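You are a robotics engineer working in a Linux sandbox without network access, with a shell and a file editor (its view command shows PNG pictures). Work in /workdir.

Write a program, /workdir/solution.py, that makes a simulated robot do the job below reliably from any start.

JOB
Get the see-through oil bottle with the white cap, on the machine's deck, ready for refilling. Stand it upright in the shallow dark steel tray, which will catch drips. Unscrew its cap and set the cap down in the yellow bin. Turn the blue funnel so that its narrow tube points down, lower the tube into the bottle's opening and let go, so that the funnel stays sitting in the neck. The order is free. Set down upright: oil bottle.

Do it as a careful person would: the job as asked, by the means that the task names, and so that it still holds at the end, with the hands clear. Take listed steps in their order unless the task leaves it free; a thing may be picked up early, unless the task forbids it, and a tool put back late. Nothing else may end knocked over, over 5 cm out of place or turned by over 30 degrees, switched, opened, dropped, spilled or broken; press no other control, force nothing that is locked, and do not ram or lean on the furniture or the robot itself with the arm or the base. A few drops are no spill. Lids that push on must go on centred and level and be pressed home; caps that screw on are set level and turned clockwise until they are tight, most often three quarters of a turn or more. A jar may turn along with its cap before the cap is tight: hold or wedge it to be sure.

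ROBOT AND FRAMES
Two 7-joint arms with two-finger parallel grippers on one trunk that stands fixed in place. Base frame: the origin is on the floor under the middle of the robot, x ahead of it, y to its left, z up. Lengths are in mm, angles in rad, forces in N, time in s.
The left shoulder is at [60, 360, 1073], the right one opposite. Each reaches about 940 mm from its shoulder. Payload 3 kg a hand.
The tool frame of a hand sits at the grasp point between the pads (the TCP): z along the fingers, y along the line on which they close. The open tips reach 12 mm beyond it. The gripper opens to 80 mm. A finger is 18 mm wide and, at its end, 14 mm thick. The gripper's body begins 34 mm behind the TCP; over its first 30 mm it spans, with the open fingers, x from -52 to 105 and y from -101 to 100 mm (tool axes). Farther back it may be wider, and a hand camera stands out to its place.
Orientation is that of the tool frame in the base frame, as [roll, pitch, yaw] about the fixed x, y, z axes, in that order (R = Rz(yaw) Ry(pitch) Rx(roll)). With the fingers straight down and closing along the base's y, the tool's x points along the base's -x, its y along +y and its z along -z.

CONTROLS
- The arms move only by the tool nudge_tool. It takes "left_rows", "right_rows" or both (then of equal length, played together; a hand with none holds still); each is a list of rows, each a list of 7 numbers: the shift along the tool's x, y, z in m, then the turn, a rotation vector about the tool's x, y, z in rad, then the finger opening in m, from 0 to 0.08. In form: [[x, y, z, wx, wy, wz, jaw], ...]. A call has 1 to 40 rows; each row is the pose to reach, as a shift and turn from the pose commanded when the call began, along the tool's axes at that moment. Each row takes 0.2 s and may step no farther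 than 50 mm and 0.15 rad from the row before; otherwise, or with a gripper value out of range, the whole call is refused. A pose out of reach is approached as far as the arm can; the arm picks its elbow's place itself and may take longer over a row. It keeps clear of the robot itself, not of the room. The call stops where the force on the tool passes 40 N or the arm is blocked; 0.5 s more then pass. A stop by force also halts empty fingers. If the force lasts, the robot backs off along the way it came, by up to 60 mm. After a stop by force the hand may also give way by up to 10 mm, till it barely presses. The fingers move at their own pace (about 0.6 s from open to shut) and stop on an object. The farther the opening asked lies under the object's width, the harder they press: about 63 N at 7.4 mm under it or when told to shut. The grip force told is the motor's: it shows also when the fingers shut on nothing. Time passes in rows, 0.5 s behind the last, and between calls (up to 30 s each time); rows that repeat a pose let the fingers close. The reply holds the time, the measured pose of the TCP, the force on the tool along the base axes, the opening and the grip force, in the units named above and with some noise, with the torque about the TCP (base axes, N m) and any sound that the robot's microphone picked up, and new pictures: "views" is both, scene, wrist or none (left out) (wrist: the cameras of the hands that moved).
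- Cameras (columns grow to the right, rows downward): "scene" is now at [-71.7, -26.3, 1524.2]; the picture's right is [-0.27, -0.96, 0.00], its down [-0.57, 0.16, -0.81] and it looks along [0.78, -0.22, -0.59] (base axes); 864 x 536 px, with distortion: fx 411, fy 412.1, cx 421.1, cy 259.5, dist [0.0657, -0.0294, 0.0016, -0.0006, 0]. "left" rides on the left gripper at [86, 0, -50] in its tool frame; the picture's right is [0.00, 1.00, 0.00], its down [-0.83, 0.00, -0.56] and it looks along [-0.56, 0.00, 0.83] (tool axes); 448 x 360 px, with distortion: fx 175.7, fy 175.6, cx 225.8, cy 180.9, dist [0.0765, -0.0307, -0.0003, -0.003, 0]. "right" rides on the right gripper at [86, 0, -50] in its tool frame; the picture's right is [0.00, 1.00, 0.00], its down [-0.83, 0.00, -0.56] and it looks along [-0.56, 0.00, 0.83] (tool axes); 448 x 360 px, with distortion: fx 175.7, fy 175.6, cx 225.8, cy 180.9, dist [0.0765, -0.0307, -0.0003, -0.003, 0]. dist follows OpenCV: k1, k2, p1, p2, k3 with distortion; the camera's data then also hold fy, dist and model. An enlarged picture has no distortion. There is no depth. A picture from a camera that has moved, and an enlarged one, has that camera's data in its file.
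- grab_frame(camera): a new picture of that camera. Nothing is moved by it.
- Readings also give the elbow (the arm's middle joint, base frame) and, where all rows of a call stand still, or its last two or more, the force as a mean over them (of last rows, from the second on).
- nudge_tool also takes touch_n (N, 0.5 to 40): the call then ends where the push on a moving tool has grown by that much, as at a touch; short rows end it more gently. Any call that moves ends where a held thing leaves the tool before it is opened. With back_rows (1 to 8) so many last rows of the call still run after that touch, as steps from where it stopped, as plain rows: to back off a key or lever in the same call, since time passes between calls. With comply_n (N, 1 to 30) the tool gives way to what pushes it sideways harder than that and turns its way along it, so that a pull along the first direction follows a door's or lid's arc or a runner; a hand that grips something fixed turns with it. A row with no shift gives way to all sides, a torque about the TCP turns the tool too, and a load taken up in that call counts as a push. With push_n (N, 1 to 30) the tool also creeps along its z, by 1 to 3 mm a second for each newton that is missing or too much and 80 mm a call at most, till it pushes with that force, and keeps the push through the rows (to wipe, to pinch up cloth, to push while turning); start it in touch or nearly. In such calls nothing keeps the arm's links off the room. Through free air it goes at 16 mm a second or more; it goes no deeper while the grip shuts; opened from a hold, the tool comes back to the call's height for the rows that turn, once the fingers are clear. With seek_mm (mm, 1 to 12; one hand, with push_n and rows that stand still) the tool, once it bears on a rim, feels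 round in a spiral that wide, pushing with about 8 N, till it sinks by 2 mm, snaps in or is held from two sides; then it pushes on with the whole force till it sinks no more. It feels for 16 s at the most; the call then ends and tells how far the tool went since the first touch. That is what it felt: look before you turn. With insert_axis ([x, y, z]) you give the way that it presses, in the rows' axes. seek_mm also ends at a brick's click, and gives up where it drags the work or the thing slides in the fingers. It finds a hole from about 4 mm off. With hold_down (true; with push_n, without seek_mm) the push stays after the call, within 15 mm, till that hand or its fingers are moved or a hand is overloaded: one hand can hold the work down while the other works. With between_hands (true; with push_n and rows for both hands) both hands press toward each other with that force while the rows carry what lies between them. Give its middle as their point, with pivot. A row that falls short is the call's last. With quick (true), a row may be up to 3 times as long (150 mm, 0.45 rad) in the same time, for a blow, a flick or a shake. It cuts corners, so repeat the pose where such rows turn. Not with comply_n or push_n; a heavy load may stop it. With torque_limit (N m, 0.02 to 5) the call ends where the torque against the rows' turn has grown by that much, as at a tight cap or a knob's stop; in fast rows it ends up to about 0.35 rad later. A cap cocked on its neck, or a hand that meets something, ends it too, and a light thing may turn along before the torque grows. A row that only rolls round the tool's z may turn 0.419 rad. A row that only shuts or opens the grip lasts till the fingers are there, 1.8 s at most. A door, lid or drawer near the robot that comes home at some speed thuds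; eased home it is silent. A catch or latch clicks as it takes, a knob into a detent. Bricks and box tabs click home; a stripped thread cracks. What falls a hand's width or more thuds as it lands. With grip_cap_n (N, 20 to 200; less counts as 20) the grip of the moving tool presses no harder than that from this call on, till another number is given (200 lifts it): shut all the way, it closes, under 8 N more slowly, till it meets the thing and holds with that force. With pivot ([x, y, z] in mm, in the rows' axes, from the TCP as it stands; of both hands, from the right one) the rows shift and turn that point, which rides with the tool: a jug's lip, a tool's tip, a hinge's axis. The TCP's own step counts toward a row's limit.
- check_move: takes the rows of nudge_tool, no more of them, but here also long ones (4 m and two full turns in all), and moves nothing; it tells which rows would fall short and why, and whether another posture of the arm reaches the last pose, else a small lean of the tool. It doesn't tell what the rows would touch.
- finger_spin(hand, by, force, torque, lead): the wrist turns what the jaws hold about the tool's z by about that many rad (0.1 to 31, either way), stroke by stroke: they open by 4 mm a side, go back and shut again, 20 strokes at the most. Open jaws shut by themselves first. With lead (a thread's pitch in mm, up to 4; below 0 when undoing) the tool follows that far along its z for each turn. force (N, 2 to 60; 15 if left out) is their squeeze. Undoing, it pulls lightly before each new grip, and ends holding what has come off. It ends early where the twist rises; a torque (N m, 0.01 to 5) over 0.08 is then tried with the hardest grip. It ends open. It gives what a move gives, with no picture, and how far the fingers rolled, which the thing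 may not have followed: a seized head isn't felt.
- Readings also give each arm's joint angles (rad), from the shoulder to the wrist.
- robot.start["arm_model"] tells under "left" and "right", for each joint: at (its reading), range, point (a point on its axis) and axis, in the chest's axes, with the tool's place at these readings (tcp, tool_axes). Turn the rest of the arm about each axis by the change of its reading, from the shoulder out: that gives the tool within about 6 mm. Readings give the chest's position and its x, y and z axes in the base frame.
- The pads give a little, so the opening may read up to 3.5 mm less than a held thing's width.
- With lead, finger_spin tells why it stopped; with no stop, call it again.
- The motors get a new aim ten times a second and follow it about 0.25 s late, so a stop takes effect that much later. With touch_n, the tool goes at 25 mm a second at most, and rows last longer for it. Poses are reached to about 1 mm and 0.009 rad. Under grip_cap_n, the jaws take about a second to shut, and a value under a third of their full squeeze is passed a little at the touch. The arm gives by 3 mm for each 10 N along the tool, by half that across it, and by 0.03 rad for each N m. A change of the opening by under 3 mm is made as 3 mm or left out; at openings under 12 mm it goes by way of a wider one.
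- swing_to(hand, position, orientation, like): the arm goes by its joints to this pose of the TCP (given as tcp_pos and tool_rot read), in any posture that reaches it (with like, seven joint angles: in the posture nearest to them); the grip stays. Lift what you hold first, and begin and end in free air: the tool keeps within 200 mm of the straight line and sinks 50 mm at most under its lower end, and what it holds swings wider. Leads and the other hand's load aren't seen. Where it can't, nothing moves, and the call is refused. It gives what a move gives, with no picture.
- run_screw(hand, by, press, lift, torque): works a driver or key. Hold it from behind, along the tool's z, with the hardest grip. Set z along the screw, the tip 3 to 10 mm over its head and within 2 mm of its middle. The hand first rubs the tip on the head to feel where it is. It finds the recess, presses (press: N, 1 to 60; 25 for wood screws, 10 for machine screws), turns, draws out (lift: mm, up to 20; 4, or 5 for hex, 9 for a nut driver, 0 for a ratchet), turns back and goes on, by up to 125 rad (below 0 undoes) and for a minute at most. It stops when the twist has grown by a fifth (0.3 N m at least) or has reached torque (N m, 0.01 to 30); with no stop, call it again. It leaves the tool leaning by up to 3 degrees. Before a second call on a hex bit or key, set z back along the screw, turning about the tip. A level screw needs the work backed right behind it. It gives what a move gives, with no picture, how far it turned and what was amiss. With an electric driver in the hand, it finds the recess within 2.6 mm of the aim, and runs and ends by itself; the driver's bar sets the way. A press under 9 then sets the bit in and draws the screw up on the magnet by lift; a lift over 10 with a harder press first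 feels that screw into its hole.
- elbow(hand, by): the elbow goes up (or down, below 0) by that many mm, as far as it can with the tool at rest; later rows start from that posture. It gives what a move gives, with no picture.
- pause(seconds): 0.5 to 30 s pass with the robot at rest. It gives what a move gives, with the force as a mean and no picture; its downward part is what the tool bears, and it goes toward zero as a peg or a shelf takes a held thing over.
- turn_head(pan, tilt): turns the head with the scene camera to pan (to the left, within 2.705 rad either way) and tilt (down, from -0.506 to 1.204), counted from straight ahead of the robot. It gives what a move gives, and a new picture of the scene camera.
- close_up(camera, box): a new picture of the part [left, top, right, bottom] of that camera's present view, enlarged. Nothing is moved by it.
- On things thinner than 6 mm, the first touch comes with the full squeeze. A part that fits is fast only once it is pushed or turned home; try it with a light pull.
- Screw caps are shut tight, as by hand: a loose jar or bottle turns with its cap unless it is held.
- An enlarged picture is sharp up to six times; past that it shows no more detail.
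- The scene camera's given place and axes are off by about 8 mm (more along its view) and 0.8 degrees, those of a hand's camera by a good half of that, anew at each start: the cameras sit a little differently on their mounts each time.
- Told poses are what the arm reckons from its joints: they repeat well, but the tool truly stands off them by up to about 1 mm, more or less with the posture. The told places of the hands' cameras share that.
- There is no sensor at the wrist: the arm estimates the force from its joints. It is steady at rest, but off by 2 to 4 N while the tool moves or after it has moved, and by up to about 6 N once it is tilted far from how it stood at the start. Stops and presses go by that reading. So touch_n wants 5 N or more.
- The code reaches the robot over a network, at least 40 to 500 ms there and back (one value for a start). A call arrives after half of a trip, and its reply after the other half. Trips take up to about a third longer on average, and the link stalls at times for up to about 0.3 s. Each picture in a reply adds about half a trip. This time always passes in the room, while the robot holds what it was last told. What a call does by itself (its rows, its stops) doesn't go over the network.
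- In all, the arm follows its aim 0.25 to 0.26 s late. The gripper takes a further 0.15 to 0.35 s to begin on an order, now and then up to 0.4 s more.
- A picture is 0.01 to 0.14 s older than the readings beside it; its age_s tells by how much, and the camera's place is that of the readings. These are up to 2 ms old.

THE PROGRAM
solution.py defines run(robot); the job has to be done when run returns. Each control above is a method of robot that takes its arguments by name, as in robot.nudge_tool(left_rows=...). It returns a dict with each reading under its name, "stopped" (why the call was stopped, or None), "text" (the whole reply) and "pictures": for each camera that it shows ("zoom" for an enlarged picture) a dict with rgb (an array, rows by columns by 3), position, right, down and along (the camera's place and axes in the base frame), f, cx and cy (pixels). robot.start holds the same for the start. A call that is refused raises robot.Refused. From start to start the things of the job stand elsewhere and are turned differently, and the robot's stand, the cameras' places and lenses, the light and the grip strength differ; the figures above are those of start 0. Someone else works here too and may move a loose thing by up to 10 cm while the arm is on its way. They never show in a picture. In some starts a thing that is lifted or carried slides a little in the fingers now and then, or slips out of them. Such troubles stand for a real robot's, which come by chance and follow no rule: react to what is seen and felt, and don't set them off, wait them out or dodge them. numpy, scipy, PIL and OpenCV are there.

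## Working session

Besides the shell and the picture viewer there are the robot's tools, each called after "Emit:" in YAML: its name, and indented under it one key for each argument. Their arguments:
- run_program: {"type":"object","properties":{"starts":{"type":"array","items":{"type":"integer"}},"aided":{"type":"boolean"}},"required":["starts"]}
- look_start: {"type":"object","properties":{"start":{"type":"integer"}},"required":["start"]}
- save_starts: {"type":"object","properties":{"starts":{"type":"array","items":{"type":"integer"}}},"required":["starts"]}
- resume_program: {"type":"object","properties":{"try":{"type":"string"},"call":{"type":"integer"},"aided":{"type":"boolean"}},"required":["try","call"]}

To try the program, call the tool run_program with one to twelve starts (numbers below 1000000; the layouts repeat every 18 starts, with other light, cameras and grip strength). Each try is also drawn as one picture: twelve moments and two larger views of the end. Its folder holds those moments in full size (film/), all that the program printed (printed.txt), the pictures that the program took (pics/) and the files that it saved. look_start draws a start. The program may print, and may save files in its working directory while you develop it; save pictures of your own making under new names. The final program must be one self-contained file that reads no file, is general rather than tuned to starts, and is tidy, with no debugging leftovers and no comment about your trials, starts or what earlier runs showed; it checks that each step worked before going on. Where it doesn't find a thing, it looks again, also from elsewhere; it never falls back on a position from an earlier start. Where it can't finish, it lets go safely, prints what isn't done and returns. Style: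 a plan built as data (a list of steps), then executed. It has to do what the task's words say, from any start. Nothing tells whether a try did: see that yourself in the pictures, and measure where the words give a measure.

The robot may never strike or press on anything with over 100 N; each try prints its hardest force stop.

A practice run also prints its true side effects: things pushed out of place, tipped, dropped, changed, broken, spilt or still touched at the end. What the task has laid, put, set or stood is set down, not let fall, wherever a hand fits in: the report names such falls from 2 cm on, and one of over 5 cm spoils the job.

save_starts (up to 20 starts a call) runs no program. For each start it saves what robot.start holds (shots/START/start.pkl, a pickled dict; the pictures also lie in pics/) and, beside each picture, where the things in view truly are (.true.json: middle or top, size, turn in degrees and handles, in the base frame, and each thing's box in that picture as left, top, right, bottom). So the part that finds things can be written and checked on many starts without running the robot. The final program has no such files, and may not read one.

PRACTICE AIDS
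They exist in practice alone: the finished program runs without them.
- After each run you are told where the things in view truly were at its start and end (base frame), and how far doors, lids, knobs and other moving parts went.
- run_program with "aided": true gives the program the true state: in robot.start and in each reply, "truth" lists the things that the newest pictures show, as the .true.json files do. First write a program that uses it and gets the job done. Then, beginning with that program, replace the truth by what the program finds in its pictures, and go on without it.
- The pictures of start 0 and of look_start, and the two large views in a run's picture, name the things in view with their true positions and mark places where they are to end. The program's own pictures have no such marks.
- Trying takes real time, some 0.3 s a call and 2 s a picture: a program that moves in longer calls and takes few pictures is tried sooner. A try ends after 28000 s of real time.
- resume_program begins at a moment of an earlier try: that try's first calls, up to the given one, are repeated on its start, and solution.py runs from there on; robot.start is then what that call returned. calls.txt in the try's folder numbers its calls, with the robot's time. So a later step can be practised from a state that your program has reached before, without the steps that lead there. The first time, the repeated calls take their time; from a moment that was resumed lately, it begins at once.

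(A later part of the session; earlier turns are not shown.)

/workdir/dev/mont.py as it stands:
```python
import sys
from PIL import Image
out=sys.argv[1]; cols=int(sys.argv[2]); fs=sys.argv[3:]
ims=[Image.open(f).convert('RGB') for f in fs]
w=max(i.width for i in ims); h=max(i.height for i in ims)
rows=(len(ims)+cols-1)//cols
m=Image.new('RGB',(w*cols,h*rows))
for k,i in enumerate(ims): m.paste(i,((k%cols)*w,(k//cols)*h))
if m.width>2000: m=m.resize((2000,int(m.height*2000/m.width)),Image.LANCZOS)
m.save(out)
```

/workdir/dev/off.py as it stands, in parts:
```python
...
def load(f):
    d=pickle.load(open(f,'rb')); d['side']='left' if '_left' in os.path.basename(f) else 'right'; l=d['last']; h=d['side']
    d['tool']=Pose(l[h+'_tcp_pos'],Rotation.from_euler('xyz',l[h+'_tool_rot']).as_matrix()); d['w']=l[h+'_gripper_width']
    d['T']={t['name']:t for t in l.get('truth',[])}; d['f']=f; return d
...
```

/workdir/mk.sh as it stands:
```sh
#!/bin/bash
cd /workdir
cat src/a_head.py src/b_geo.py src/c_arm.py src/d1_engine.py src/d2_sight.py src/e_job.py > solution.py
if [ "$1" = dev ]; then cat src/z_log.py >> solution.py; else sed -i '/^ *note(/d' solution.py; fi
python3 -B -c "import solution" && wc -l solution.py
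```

Emit:
run_program:
  starts: [412,417,405,418,419,420]
  aided: true

```text
start 412: the program ran to its end; ended at 734 s after 281 calls; force stops 0; side effects: none; picture: runs/053_start412/film.png
truly, at the start (base frame, mm): lube oil bottle middle [925.0, -218.0, 959.0], turned 98.0 degrees; purge tray middle [808.0, 179.0, 880.0], turned -86.0 degrees; yellow regrind bin middle [837.0, -448.0, 910.0], turned 54.0 degrees; funnel middle [778.0, -155.0, 922.0], turned 89.0 degrees; oil bottle top [925.0, -218.0, 864.0], turned 98.0 degrees; lube oil bottle cap middle [925.0, -218.0, 1053.0], turned 97.0 degrees
truly, at the end (base frame, mm): lube oil bottle middle [741.0, 131.0, 963.0], turned 134.0 degrees; purge tray middle [808.0, 179.0, 880.0], turned -86.0 degrees; yellow regrind bin middle [837.0, -448.0, 910.0], turned 54.0 degrees; funnel middle [749.0, 125.0, 1071.0], turned -32.0 degrees; oil bottle top [741.0, 131.0, 868.0], turned 134.0 degrees; work gloves middle [768.0, 498.0, 873.0], turned -85.0 degrees
truly, parts that move: injection unit slides from 0 (shut) to 240 (open) mm: 0 at the start, 0 to 0 on the way, 0 at the end; right locker door turns from 0 (shut) to 110 (open) degrees: 0 at the start, 0 to 0 on the way, 0 at the end
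Done.

start 417: the program ran to its end; ended at 497 s after 214 calls; force stops 0; side effects: none; picture: runs/053_start417/film.png
truly, at the start (base frame, mm): lube oil bottle middle [889.0, -321.0, 959.0], turned -75.0 degrees; purge tray middle [838.0, 87.0, 880.0], turned -85.0 degrees; yellow regrind bin middle [727.0, -504.0, 910.0], turned -37.0 degrees; funnel middle [760.0, -120.0, 922.0], turned -90.0 degrees; oil bottle top [889.0, -321.0, 864.0], turned -75.0 degrees
truly, at the end (base frame, mm): lube oil bottle middle [791.0, 52.0, 963.0], turned -48.0 degrees; purge tray middle [838.0, 87.0, 880.0], turned -85.0 degrees; yellow regrind bin middle [727.0, -504.0, 910.0], turned -37.0 degrees; funnel middle [791.0, 62.0, 1070.0], turned 90.0 degrees; oil bottle top [791.0, 52.0, 868.0], turned -48.0 degrees; work gloves middle [768.0, 398.0, 873.0], turned -85.0 degrees; lube oil bottle cap middle [735.0, -537.0, 872.0], turned 135.0 degrees
truly, parts that move: injection unit slides from 0 (shut) to 240 (open) mm: 0 at the start, 0 to 0 on the way, 0 at the end
Done.

start 405: the program ran to its end; ended at 1282 s after 348 calls; force stops 0; side effects: oil bottle/cap on the floor; picture: runs/053_start405/film.png
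truly, at the start (base frame, mm): lube oil bottle middle [692.0, -79.0, 959.0], turned 68.0 degrees; purge tray middle [851.0, 109.0, 880.0], turned -86.0 degrees; yellow regrind bin middle [744.0, -347.0, 910.0], turned -5.0 degrees; funnel middle [877.0, -119.0, 922.0], turned -29.0 degrees; oil bottle top [692.0, -79.0, 864.0], turned 68.0 degrees; lube oil bottle cap middle [692.0, -79.0, 1053.0], turned 68.0 degrees
truly, at the end (base frame, mm): lube oil bottle middle [772.0, 73.0, 963.0], turned 68.0 degrees; purge tray middle [851.0, 109.0, 880.0], turned -86.0 degrees; yellow regrind bin middle [764.0, -279.0, 910.0], turned -3.0 degrees; funnel middle [774.0, 83.0, 1070.0], turned 77.0 degrees; oil bottle top [772.0, 73.0, 868.0], turned 68.0 degrees; work gloves middle [768.0, 448.0, 873.0], turned -85.0 degrees
truly, parts that move: right locker door turns from 0 (shut) to 110 (open) degrees: 0 at the start, 0 to 0 on the way, 0 at the end; injection unit slides from 0 (shut) to 240 (open) mm: 0 at the start, 0 to 0 on the way, 0 at the end
While trying to set the cap down in the bin: cannot find the cap.
While trying to set the cap down in the bin: cannot find the cap.
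While trying to set the cap down in the bin: cannot find the cap.
While trying to set the cap down in the bin: cannot find the cap.
While trying to set the cap down in the bin: cannot find the cap.
While trying to set the cap down in the bin: cannot find the cap.
While trying to set the cap down in the bin: cannot find the cap.
While trying to set the cap down in the bin: cannot find the cap.
Not done: set the cap down in the bin.

start 418: the program ran to its end; ended at 432 s after 186 calls; force stops 0; side effects: none; picture: runs/053_start418/film.png
truly, at the start (base frame, mm): lube oil bottle middle [749.0, -203.0, 959.0], turned -124.0 degrees; purge tray middle [792.0, 147.0, 880.0], turned 85.0 degrees; yellow regrind bin middle [878.0, -424.0, 910.0], turned -161.0 degrees; funnel middle [810.0, -70.0, 922.0], turned -90.0 degrees; oil bottle top [749.0, -203.0, 864.0], turned -124.0 degrees; lube oil bottle cap middle [749.0, -203.0, 1053.0], turned -124.0 degrees
truly, at the end (base frame, mm): lube oil bottle middle [754.0, 107.0, 963.0], turned -106.0 degrees; purge tray middle [792.0, 147.0, 880.0], turned 85.0 degrees; yellow regrind bin middle [878.0, -424.0, 910.0], turned -161.0 degrees; funnel middle [753.0, 117.0, 1070.0], turned 91.0 degrees; oil bottle top [754.0, 107.0, 868.0], turned -106.0 degrees
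truly, parts that move: right locker door turns from 0 (shut) to 110 (open) degrees: 0 at the start, 0 to 0 on the way, 0 at the end; injection unit slides from 0 (shut) to 240 (open) mm: 0 at the start, 0 to 0 on the way, 0 at the end
Done.

start 419: the program ran to its end; ended at 605 s after 237 calls; force stops 0; side effects: none; picture: runs/053_start419/film.png
truly, at the start (base frame, mm): lube oil bottle middle [793.0, -277.0, 959.0], turned -95.0 degrees; purge tray middle [840.0, 150.0, 880.0], turned 0.0 degrees; yellow regrind bin middle [804.0, -458.0, 910.0], turned 116.0 degrees; funnel middle [945.0, -158.0, 922.0], turned -136.0 degrees; oil bottle top [793.0, -277.0, 864.0], turned -95.0 degrees; lube oil bottle cap middle [793.0, -277.0, 1053.0], turned -95.0 degrees
truly, at the end (base frame, mm): lube oil bottle middle [797.0, 56.0, 963.0], turned -67.0 degrees; purge tray middle [840.0, 150.0, 880.0], turned 0.0 degrees; yellow regrind bin middle [804.0, -458.0, 910.0], turned 115.0 degrees; funnel middle [787.0, 57.0, 1070.0], turned 178.0 degrees; oil bottle top [797.0, 56.0, 868.0], turned -67.0 degrees
truly, parts that move: right locker door turns from 0 (shut) to 110 (open) degrees: 0 at the start, 0 to 0 on the way, 0 at the end; injection unit slides from 0 (shut) to 240 (open) mm: 0 at the start, 0 to 0 on the way, 0 at the end
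Done.

start 420: the program ran to its end; ended at 1114 s after 288 calls; force stops 0; side effects: oil bottle/cap on the floor; picture: runs/053_start420/film.png
truly, at the start (base frame, mm): lube oil bottle middle [767.0, -259.0, 959.0], turned 117.0 degrees; purge tray middle [836.0, 69.0, 880.0], turned -117.0 degrees; yellow regrind bin middle [893.0, -429.0, 910.0], turned -83.0 degrees; funnel middle [933.0, -173.0, 922.0], turned 4.0 degrees; oil bottle top [767.0, -259.0, 864.0], turned 117.0 degrees; lube oil bottle cap middle [767.0, -259.0, 1053.0], turned 117.0 degrees
truly, at the end (base frame, mm): lube oil bottle middle [799.0, 31.0, 963.0], turned 129.0 degrees; purge tray middle [836.0, 69.0, 880.0], turned -117.0 degrees; yellow regrind bin middle [968.0, -440.0, 910.0], turned -81.0 degrees; funnel middle [805.0, 39.0, 1070.0], turned 52.0 degrees; oil bottle top [799.0, 31.0, 868.0], turned 129.0 degrees
truly, parts that move: injection unit slides from 0 (shut) to 240 (open) mm: 0 at the start, 0 to 0 on the way, 0 at the end
While trying to set the cap down in the bin: the cap has slipped out of the right hand.
While trying to set the cap down in the bin: cannot find the cap.
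While trying to set the cap down in the bin: cannot find the cap.
While trying to set the cap down in the bin: cannot find the cap.
While trying to set the cap down in the bin: cannot find the cap.
While trying to set the cap down in the bin: cannot find the cap.
While trying to set the cap down in the bin: cannot find the cap.
While trying to set the cap down in the bin: cannot find the cap.
Not done: set the cap down in the bin.
```

```bash
cd /workdir && for r in runs/053*; do echo $r; grep -E "DROPTEST|TROUBLE|left the tool" $r/log.txt | cut -c1-200 | uniq -c | head -14; done; r=runs/053_start420; n=$(grep -n "cap has slipped" $r/log.txt | head -1 | cut -d: -f1); sed -n "$((n-25)),$((n+6))p" $r/log.txt | cut -c1-230
```

```text
runs/053_start405
      1 DROPTEST in hand, w 32.8
      1 DROPTEST dropped near funnel [ 757.9 -117.6  880. ]
      1 DROPTEST in hand, w 32.4
      1 DROPTEST dropped near tray [702.6 -31.  880. ]
      1 DROPTEST in hand, w 32.4
      1 DROPTEST dropped near funnel [825.8 -55.8 880. ]
      8 TROUBLE cannot find the cap
runs/053_start412
      1 DROPTEST in hand, w 32.6
      1 DROPTEST dropped near funnel [795.9 -72.4 880. ]
      1 DROPTEST in hand, w 32.8
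      1 DROPTEST dropped near bin [ 713.2 -389.7  880. ]
      1 DROPTEST in hand, w 32.2
      1 DROPTEST dropped near funnel [ 712.3 -236.2  880. ]
      1 DROPTEST in hand, w 32.0
      1 DROPTEST dropped near funnel [ 719.  -234.3  880. ]
      1 DROPTEST in hand, w 32.4
      1 DROPTEST dropped near funnel [738.8 -64.9 880. ]
runs/053_start417
      1 DROPTEST in hand, w 32.3
      1 DROPTEST dropped near funnel [ 820.6 -180.   880. ]
      1 DROPTEST in hand, w 32.3
      1 DROPTEST dropped near funnel [ 827.8 -194.1  880. ]
      1 DROPTEST in hand, w 32.3
      1 DROPTEST dropped near funnel [ 862.5 -113.6  880. ]
      1 DROPTEST in hand, w 32.3
      1 DROPTEST no place
runs/053_start418
      1 DROPTEST in hand, w 32.5
      1 DROPTEST dropped near funnel [ 759.1 -145.6  880. ]
      1 DROPTEST in hand, w 32.1
      1 DROPTEST dropped near bin [ 755.3 -565.5  880. ]
      1 DROPTEST in hand, w 32.3
      1 DROPTEST no place
runs/053_start419
      1 DROPTEST in hand, w 32.7
      1 DROPTEST dropped near funnel [ 854.1 -143.   880. ]
      1 DROPTEST in hand, w 32.2
      1 DROPTEST dropped near funnel [ 840.5 -136.1  880. ]
      1 DROPTEST in hand, w 32.2
      1 DROPTEST dropped near funnel [ 869.3 -186.   880. ]
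      1 DROPTEST in hand, w 32.2
      1 DROPTEST dropped near funnel [ 859.3 -122.   880. ]
      1 DROPTEST in hand, w 32.2
      1 DROPTEST no place
runs/053_start420
      1 DROPTEST in hand, w 32.5
      1 80 r t196.6 n17 [763.3 -482.2 946.1] F[-0.9 2.1 0.1] w0.0/45.8 q[-0.25 0.59 0.09 1.58 -0.02 0.88 0.05] >> stopped in row 17 (right hand): the held thing left the tool; the commanded pose is now the me
      1 TROUBLE the cap has slipped out of the right hand
      7 TROUBLE cannot find the cap
62 r t155.6 n1 [799.7 33.6 1064.1] F[-3.6 2.4 -2.7] w32.2/59.7 q[-0.01 0.81 0.65 1.3 0.12 0.56 -0.86]
63 r t157.6 n4 [800.2 32.5 1063.2] F[-0.5 0.7 -2.4] w46.2/0.1 q[-0.01 0.81 0.66 1.3 0.12 0.55 -0.86]
64 r t160.4 n10 [799.8 33.3 1063.3] F[-0.7 1.3 -2.1] w46.2/0.0 q[0.78 0.69 -0.38 1.42 -0.13 0.32 0.52]
65 r t162.4 n4 [798.9 33.3 1063.3] F[1.1 0.4 -2.3] w32.2/60.1 q[0.79 0.69 -0.38 1.43 -0.13 0.32 0.52]
66 r t165.2 n10 [798.8 33.1 1063.8] F[-2.5 4.6 -1.3] w32.2/59.3 q[-0.02 0.81 0.67 1.31 0.12 0.55 -0.87]
67 r t166.6 n3 [799.2 33.4 1065.7] F[-3.6 4.0 -9.1] w32.5/59.4 q[-0.02 0.81 0.67 1.3 0.12 0.55 -0.87]
68 r t167.6 n1 [799.5 33.4 1064.1] F[-4.6 3.0 -1.9] w32.5/59.9 q[-0.02 0.81 0.67 1.31 0.12 0.55 -0.87]
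69 r t169.5 n4 [800.0 32.7 1064.0] F[-2.3 0.7 -1.2] w46.5/0.1 q[-0.03 0.81 0.67 1.31 0.12 0.54 -0.88]
70 r t172.3 n10 [799.3 33.5 1063.5] F[0.6 1.3 -1.7] w46.5/0.1 q[0.78 0.69 -0.37 1.42 -0.16 0.34 0.53]
71 r t174.3 n4 [799.2 33.3 1063.0] F[0.0 1.2 -1.3] w32.5/59.5 q[0.78 0.69 -0.37 1.42 -0.15 0.33 0.53]
72 r t177.2 n10 [798.8 33.0 1063.6] F[-3.0 1.4 3.1] w32.5/59.4 q[-0.02 0.81 0.67 1.31 0.12 0.55 -0.87]
73 r t178.6 n3 [800.1 33.3 1069.9] F[-2.4 3.1 -0.1] w32.5/59.0 q[-0.02 0.8 0.66 1.3 0.11 0.56 -0.86]
      * lube oil bottle cap [799.0, 32.0, 1067.0] 43.0 0
74 r t180.8 n7 [799.9 32.6 1090.6] F[0.2 0.9 -0.9] w32.5/59.0 q[-0.02 0.78 0.66 1.28 0.11 0.6 -0.84]
      * lube oil bottle cap [799.0, 32.0, 1088.0] 43.0 1
75 r t182.0 n2 [787.7 26.3 1129.0] F[-0.2 3.0 -0.4] w32.5/59.6 q[-0.05 0.7 0.68 1.31 0.13 0.64 -0.82]
      * lube oil bottle cap [787.0, 26.0, 1126.0] 43.0 1
76 l t183.9 n4 [795.6 39.0 957.5] F[-4.2 -2.5 0.2] w79.5/0.0 q[0.25 0.82 -0.01 1.49 1.96 1.11 0.76]
77 l t186.3 n8 [769.7 109.2 962.3] F[-4.7 -2.7 -0.9] w79.5/0.0 q[0.16 0.7 -0.03 1.68 1.92 1.22 0.72]
   78 see bottle x1 ok q1.04/0.00 n1 [799.   30.4 864.3] tilt 0.1 yaw 19 err [-0.1 -0.7  0.3] dtilt 0.1
79 l t192.3 n22 [560.1 400.0 1251.1] F[0.2 -1.6 0.7] w79.5/0.1 q[0.21 -0.3 -0.25 1.97 -0.07 1.29 -0.03]
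cpu 1.3
== set the cap down in the bin
DROPTEST in hand, w 32.5
80 r t196.6 n17 [763.3 -482.2 946.1] F[-0.9 2.1 0.1] w0.0/45.8 q[-0.25 0.59 0.09 1.58 -0.02 0.88 0.05] >> stopped in row 17 (right hand): the held thing left the tool; the commanded pose is now the measured one
TROUBLE the cap has slipped out of the right hand
81 r t198.4 n4 [763.1 -482.6 945.6] F[-0.7 1.6 -0.3] w8.0/0.1 q[-0.25 0.59 0.09 1.58 -0.02 0.88 0.05] >> heard: thud
82 r t200.4 n4 [763.1 -482.6 945.6] F[-0.7 1.7 -0.2] w20.0/0.0 q[-0.25 0.59 0.09 1.58 -0.02 0.88 0.05]
83 r t202.4 n4 [763.1 -482.5 945.6] F[-0.6 1.6 -0.3] w32.0/0.1 q[-0.25 0.59 0.09 1.58 -0.02 0.88 0.05]
84 r t204.4 n4 [763.1 -482.5 945.6] F[-0.6 1.6 -0.2] w44.0/0.0 q[-0.25 0.59 0.09 1.58 -0.02 0.88 0.05]
85 r t207.3 n9 [755.9 -483.7 1030.6] F[-0.7 0.3 -0.8] w44.0/0.1 q[-0.26 0.48 0.09 1.53 -0.01 1.04 0.04]
86 l t208.9 n4 [560.6 399.6 1250.9] F[-0.4 -0.9 1.1] w79.5/0.2 q[0.21 -0.3 -0.25 1.96 -0.07 1.3 -0.02]
```

```bash
cd /workdir && cat > dev/ends.py <<'E'
"""the two large end views of each try, side by side"""
import sys,glob
from PIL import Image,ImageDraw
rs=sorted(glob.glob(sys.argv[1])); W=Image.new('RGB',(3*660,((len(rs)+2)//3)*330))
for k,r in enumerate(rs):
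    f=Image.open(r+'/film.png').convert('RGB'); s=Image.open(sorted(glob.glob(r+'/film/*.png'))[-1]).convert('RGB')
    w,h=s.size; a=s.crop((int(.25*w),int(.22*h),int(.56*w),int(.72*h))).resize((330,330)); b=f.crop((770,640,1150,960)).resize((330,330))
    x,y=660*(k%3),330*(k//3); W.paste(a,(x,y)); W.paste(b,(x+330,y)); ImageDraw.Draw(W).text((x+4,y+4),r[-8:],fill=(255,80,80),font_size=22)
W.save('/tmp/a.png')
E
python3 dev/ends.py 'runs/051*'
```

```text
(no output)
```

View /tmp/a.png

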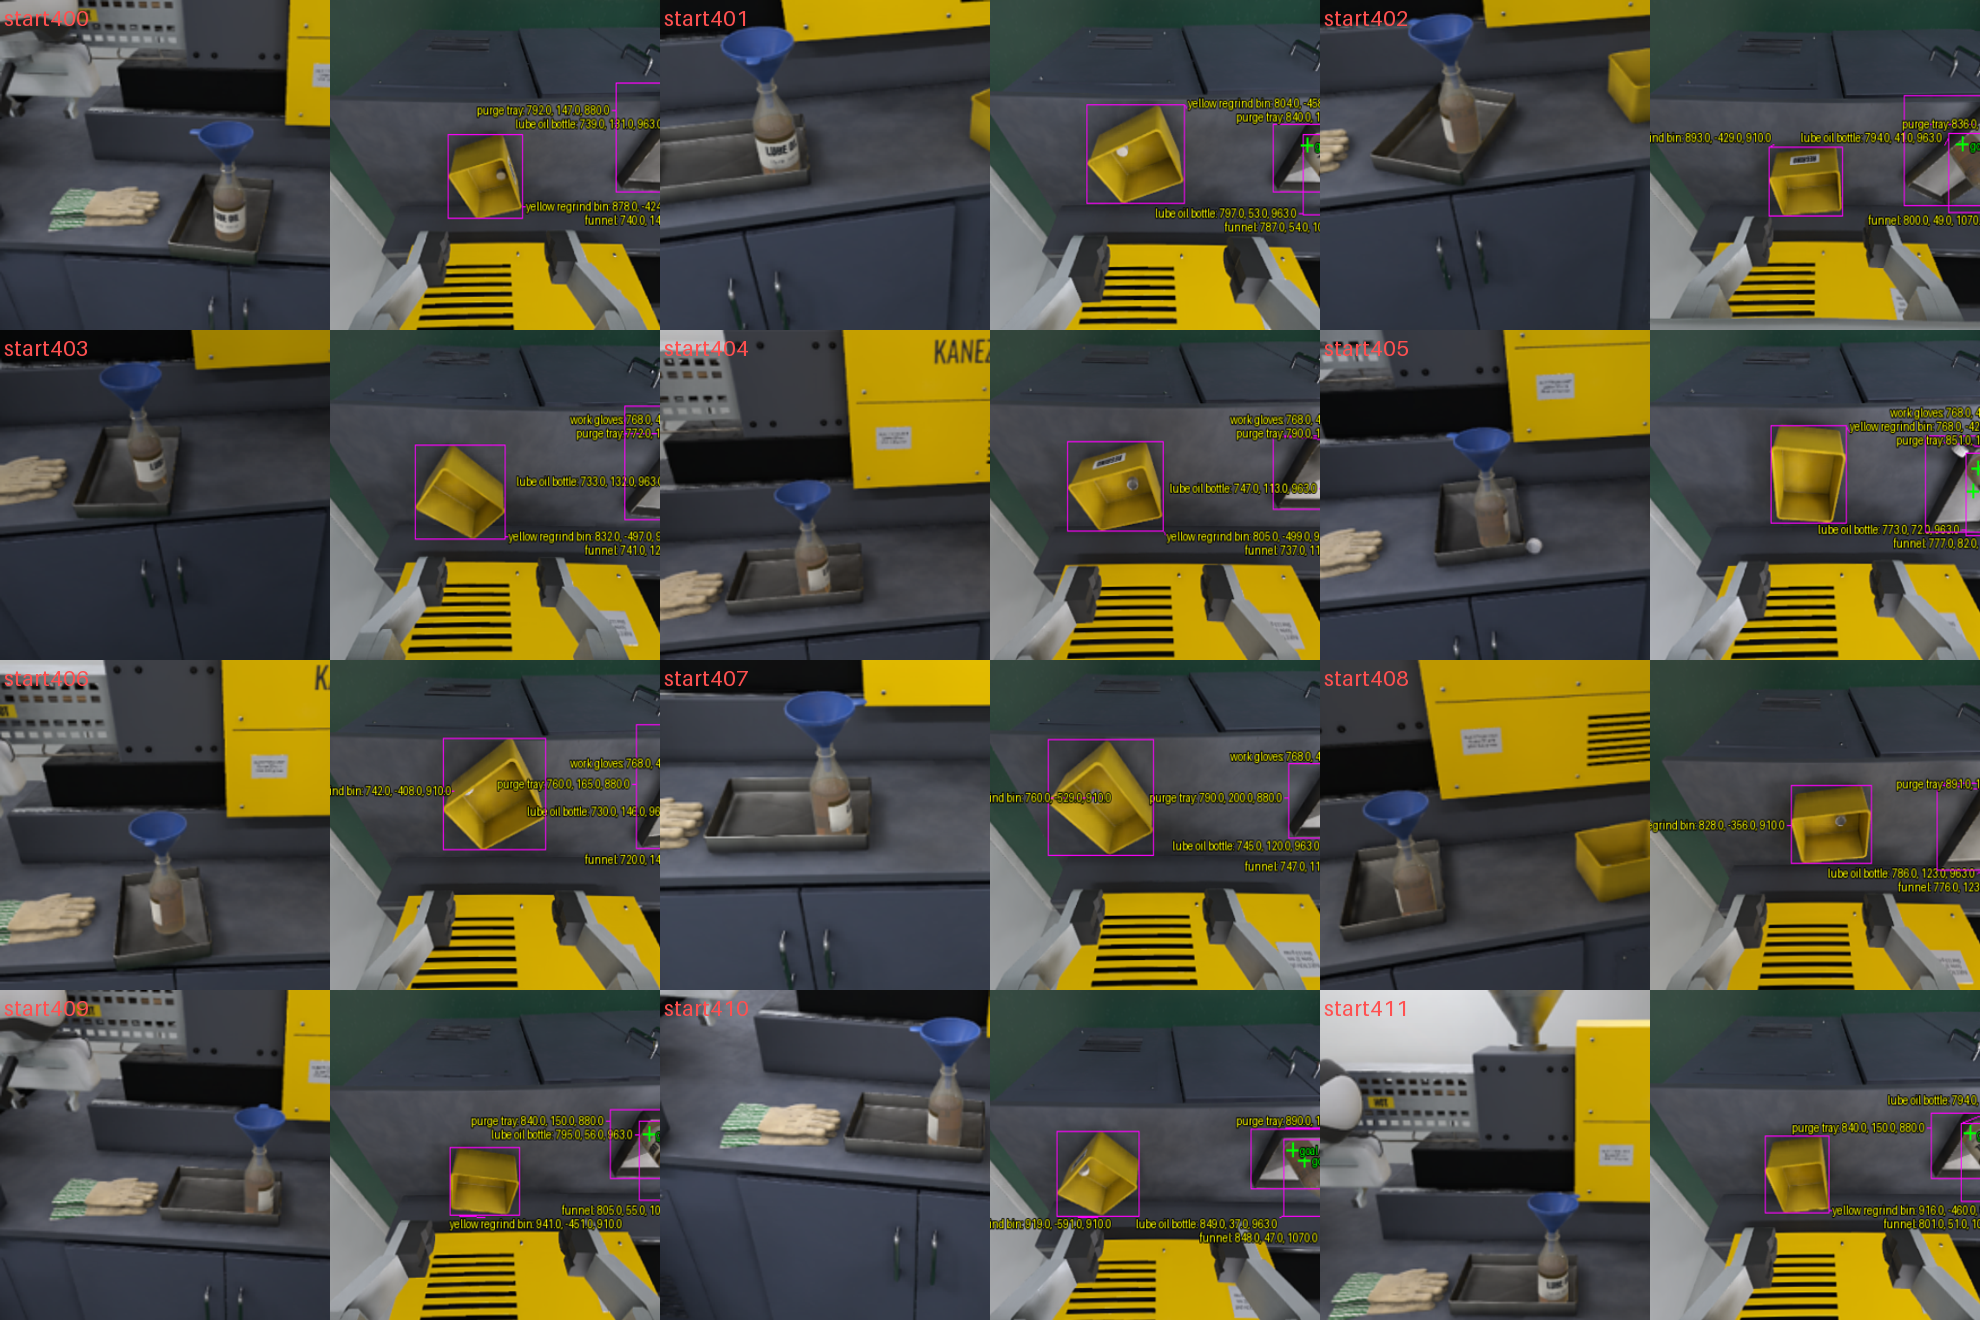

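```bash
cd /workdir && cat runs/051_start409/pics/$(ls runs/051_start409/pics | grep right.json | tail -1); cat > dev/ends.py <<'E'
"""end view of the scene, and the last picture from just above the bin, for each try"""
import sys,glob,json
from PIL import Image,ImageDraw
rs=sorted(glob.glob(sys.argv[1])); W=Image.new('RGB',(3*660,((len(rs)+2)//3)*300))
for k,r in enumerate(rs):
    s=Image.open(sorted(glob.glob(r+'/film/*.png'))[-1]).convert('RGB')
    w,h=s.size; a=s.crop((int(.24*w),int(.2*h),int(.66*w),int(.76*h))).resize((360,300))
    x,y=660*(k%3),300*(k//3); W.paste(a,(x,y))
    js=[j for j in sorted(glob.glob(r+'/pics/*_right.json')) if (lambda d:d['along'][2]<-0.93 and d['position'][2]<1175 and d['position'][1]<-240)(json.load(open(j)))]
    if js: W.paste(Image.open(js[-1][:-4]+'png').convert('RGB').crop((74,30,374,330)),(x+360,y))
    ImageDraw.Draw(W).text((x+4,y+4),r[-8:],fill=(255,80,80),font_size=22)
W.save('/tmp/a.png')
E
python3 dev/ends.py 'runs/051*'
```

```text
{"position": [681.4, -139.7, 1194.7], "right": [0.8667, -0.4987, 0.0135], "down": [-0.2376, -0.4364, -0.8678], "along": [0.4387, 0.7489, -0.4966], "f": 175.7, "cx": 225.8, "cy": 180.9, "fy": 175.6, "dist": [0.0765, -0.0307, -0.0003, -0.003, 0], "model": "radial", "age_s": 0.046}
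```

View /tmp/a.png

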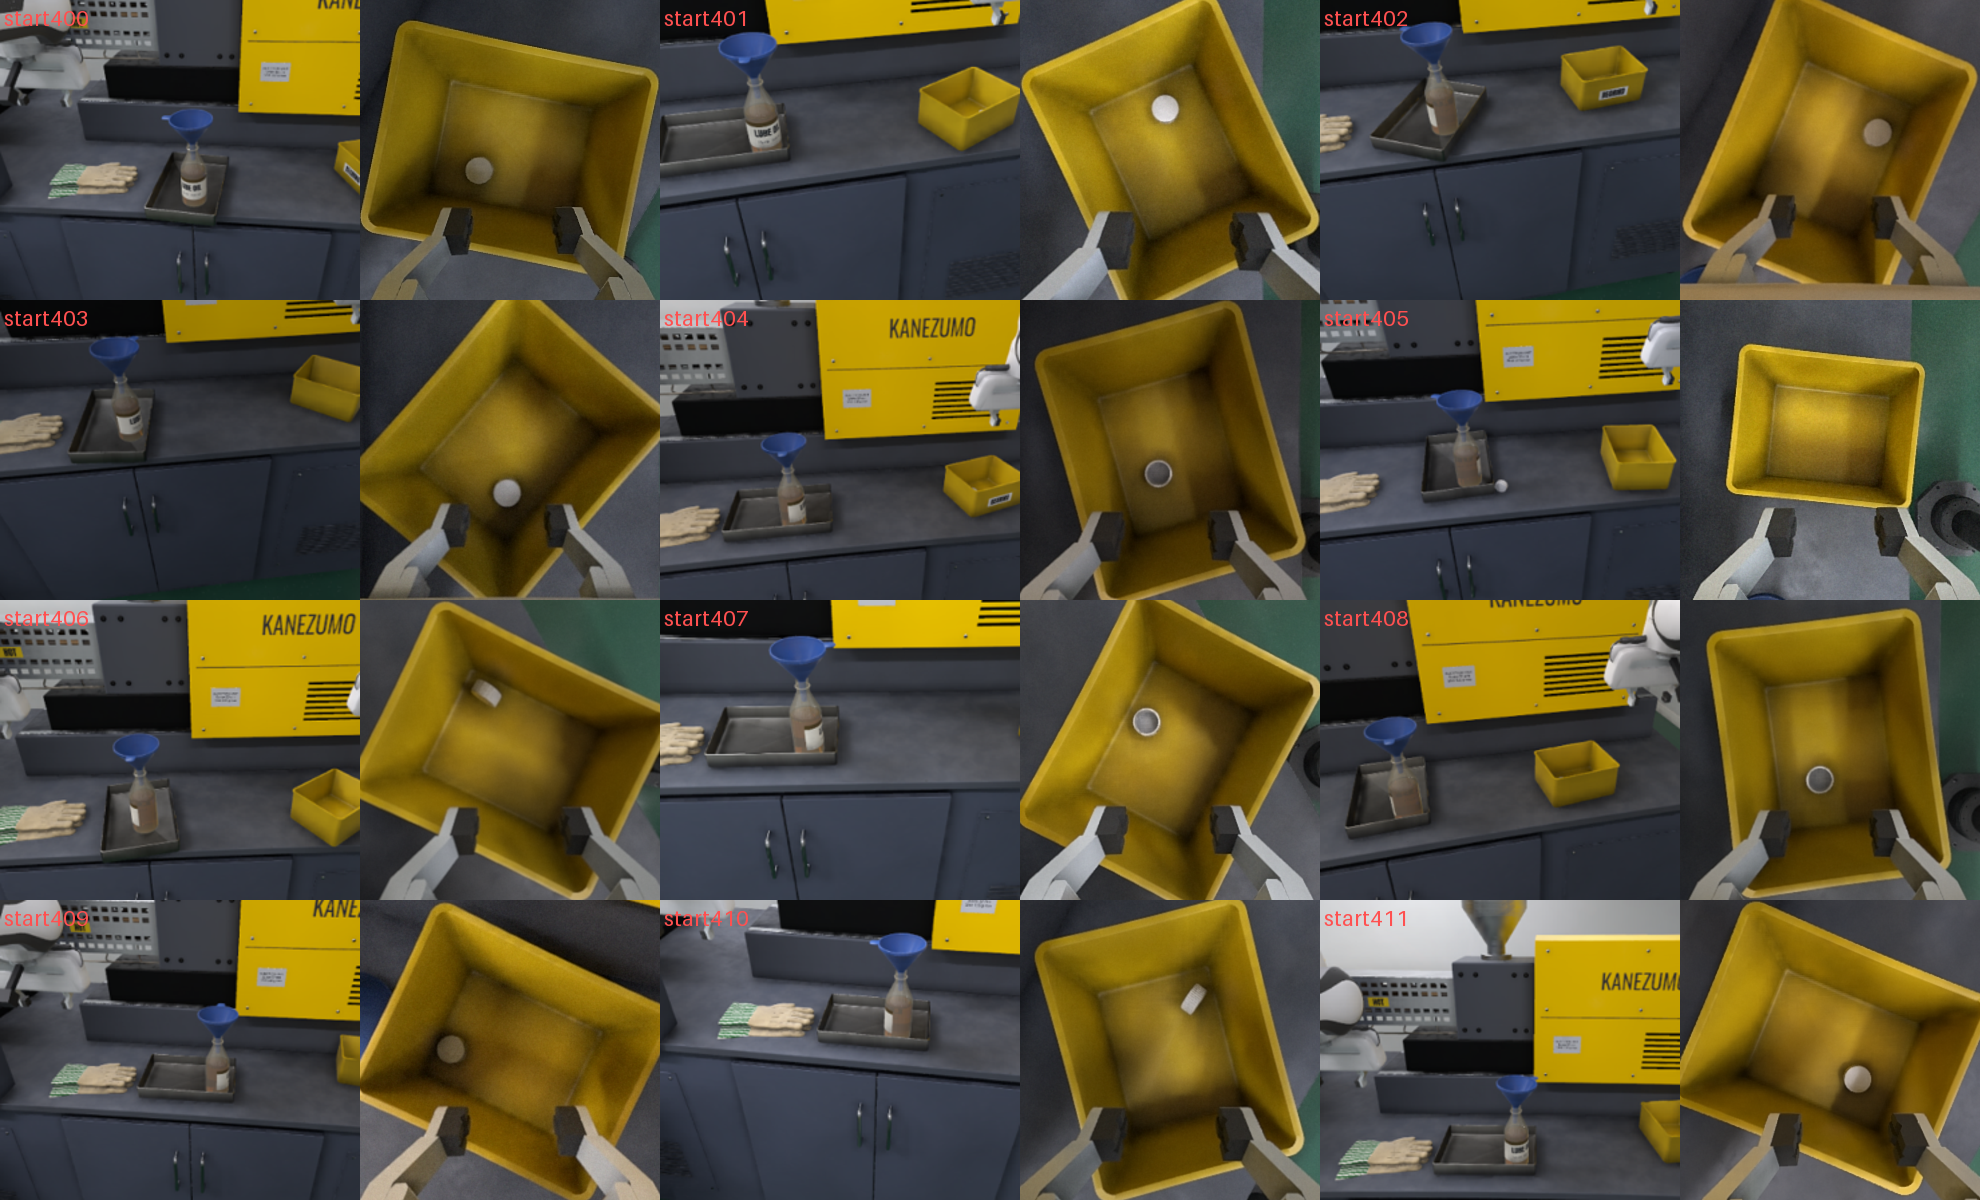

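```bash
cd /workdir && ls runs/051_start409/pics/*.png | tail -14 | xargs -n1 basename | tr '\n' ' '; tail -32 runs/051_start409/calls.txt | tr '\n' ';'; python3 dev/mont.py /tmp/a.png 4 $(ls runs/051_start409/pics/*.png | tail -12)
```

```text
120_right.png 126_right.png 128_right.png 129_left.png 132_right.png 133_left.png 139_left.png 144_left.png 147_left.png 148_right.png 150_left.png 151_right.png 162_left.png 163_right.png 107 256.7 s grab_frame;108 258.9 s nudge_tool;109 260.7 s nudge_tool;110 262.7 s nudge_tool;111 264.1 s nudge_tool;112 264.4 s grab_frame;113 266.7 s nudge_tool;114 271.8 s nudge_tool;115 275.7 s nudge_tool;116 275.9 s grab_frame;117 279.2 s nudge_tool;118 284.7 s nudge_tool;119 285.0 s grab_frame;120 285.4 s grab_frame;121 287.5 s nudge_tool;122 287.8 s grab_frame;123 288.3 s grab_frame;124 293.9 s nudge_tool;125 295.0 s nudge_tool;126 296.5 s nudge_tool;127 298.4 s nudge_tool;128 300.4 s nudge_tool;129 302.6 s nudge_tool;130 304.6 s nudge_tool;131 306.4 s nudge_tool;132 308.8 s nudge_tool;133 309.1 s grab_frame;134 309.5 s grab_frame;135 311.7 s nudge_tool;136 313.7 s nudge_tool;137 319.5 s nudge_tool;138 323.1 s nudge_tool;
```

View /tmp/a.png

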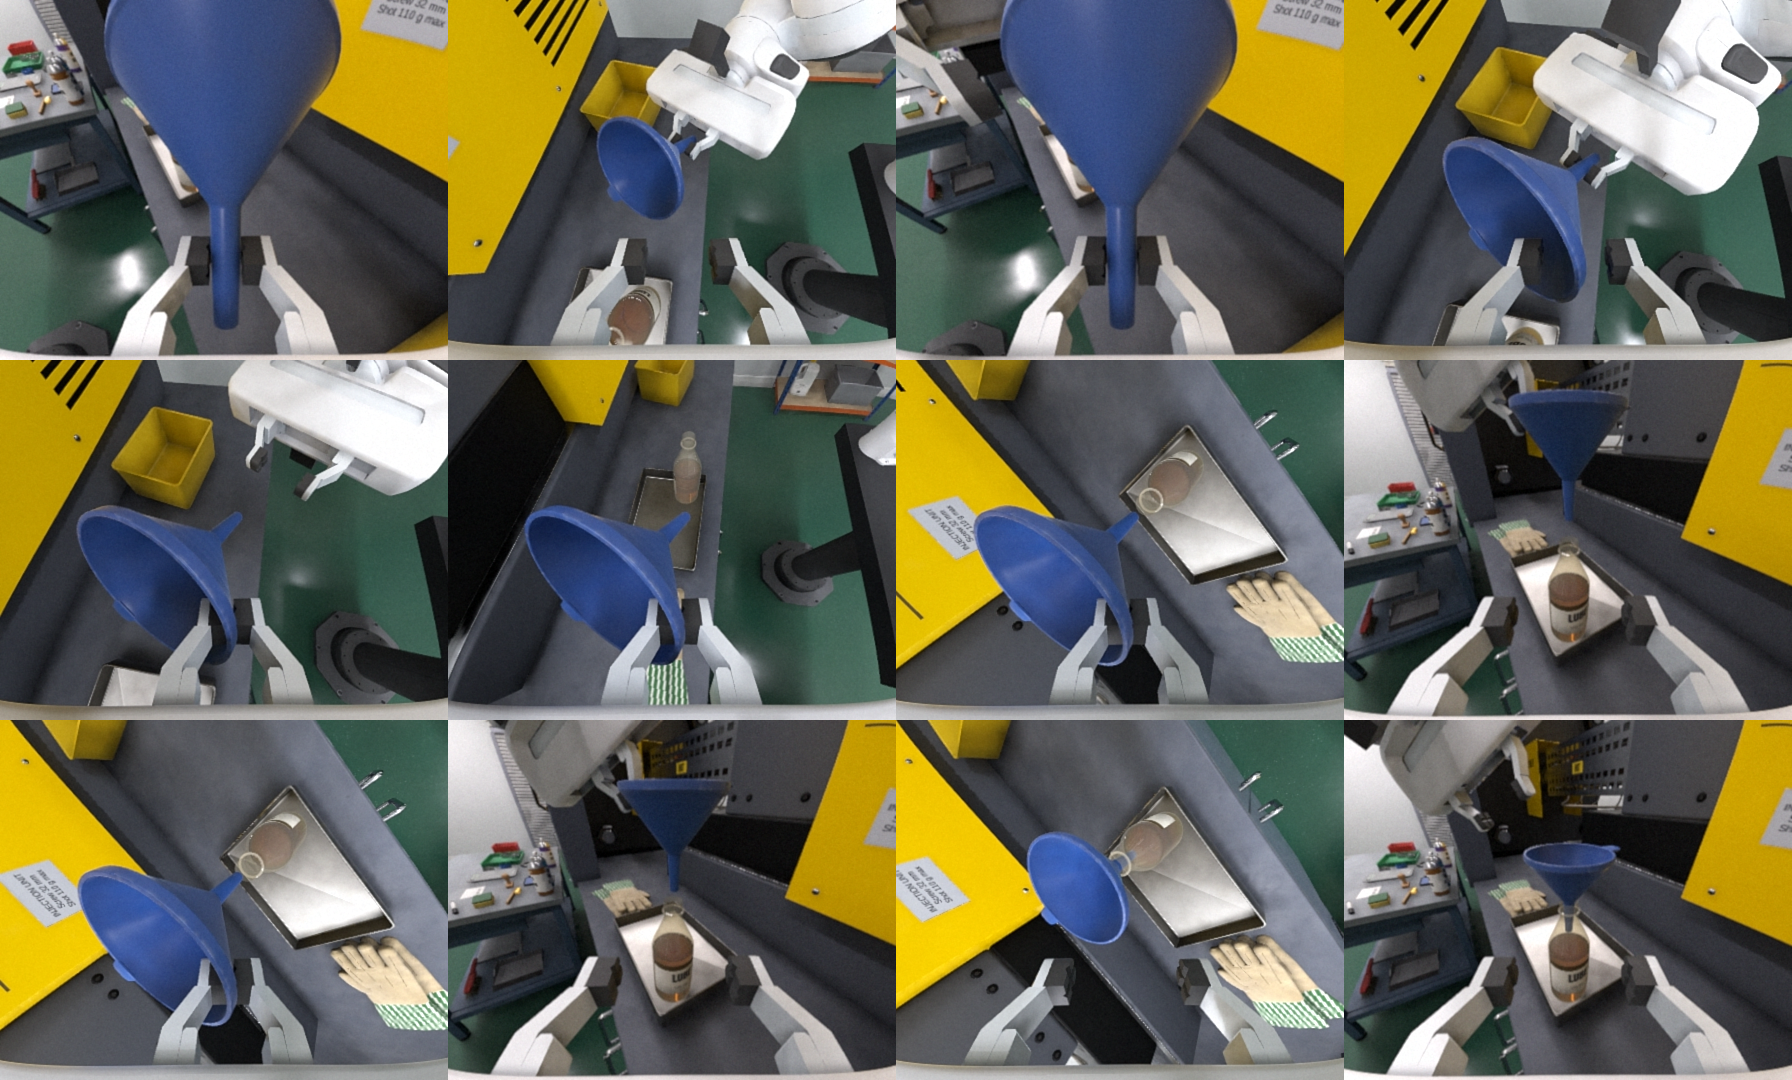

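```bash
cd /workdir && ./mk.sh dev
```

```text
1571 solution.py
```

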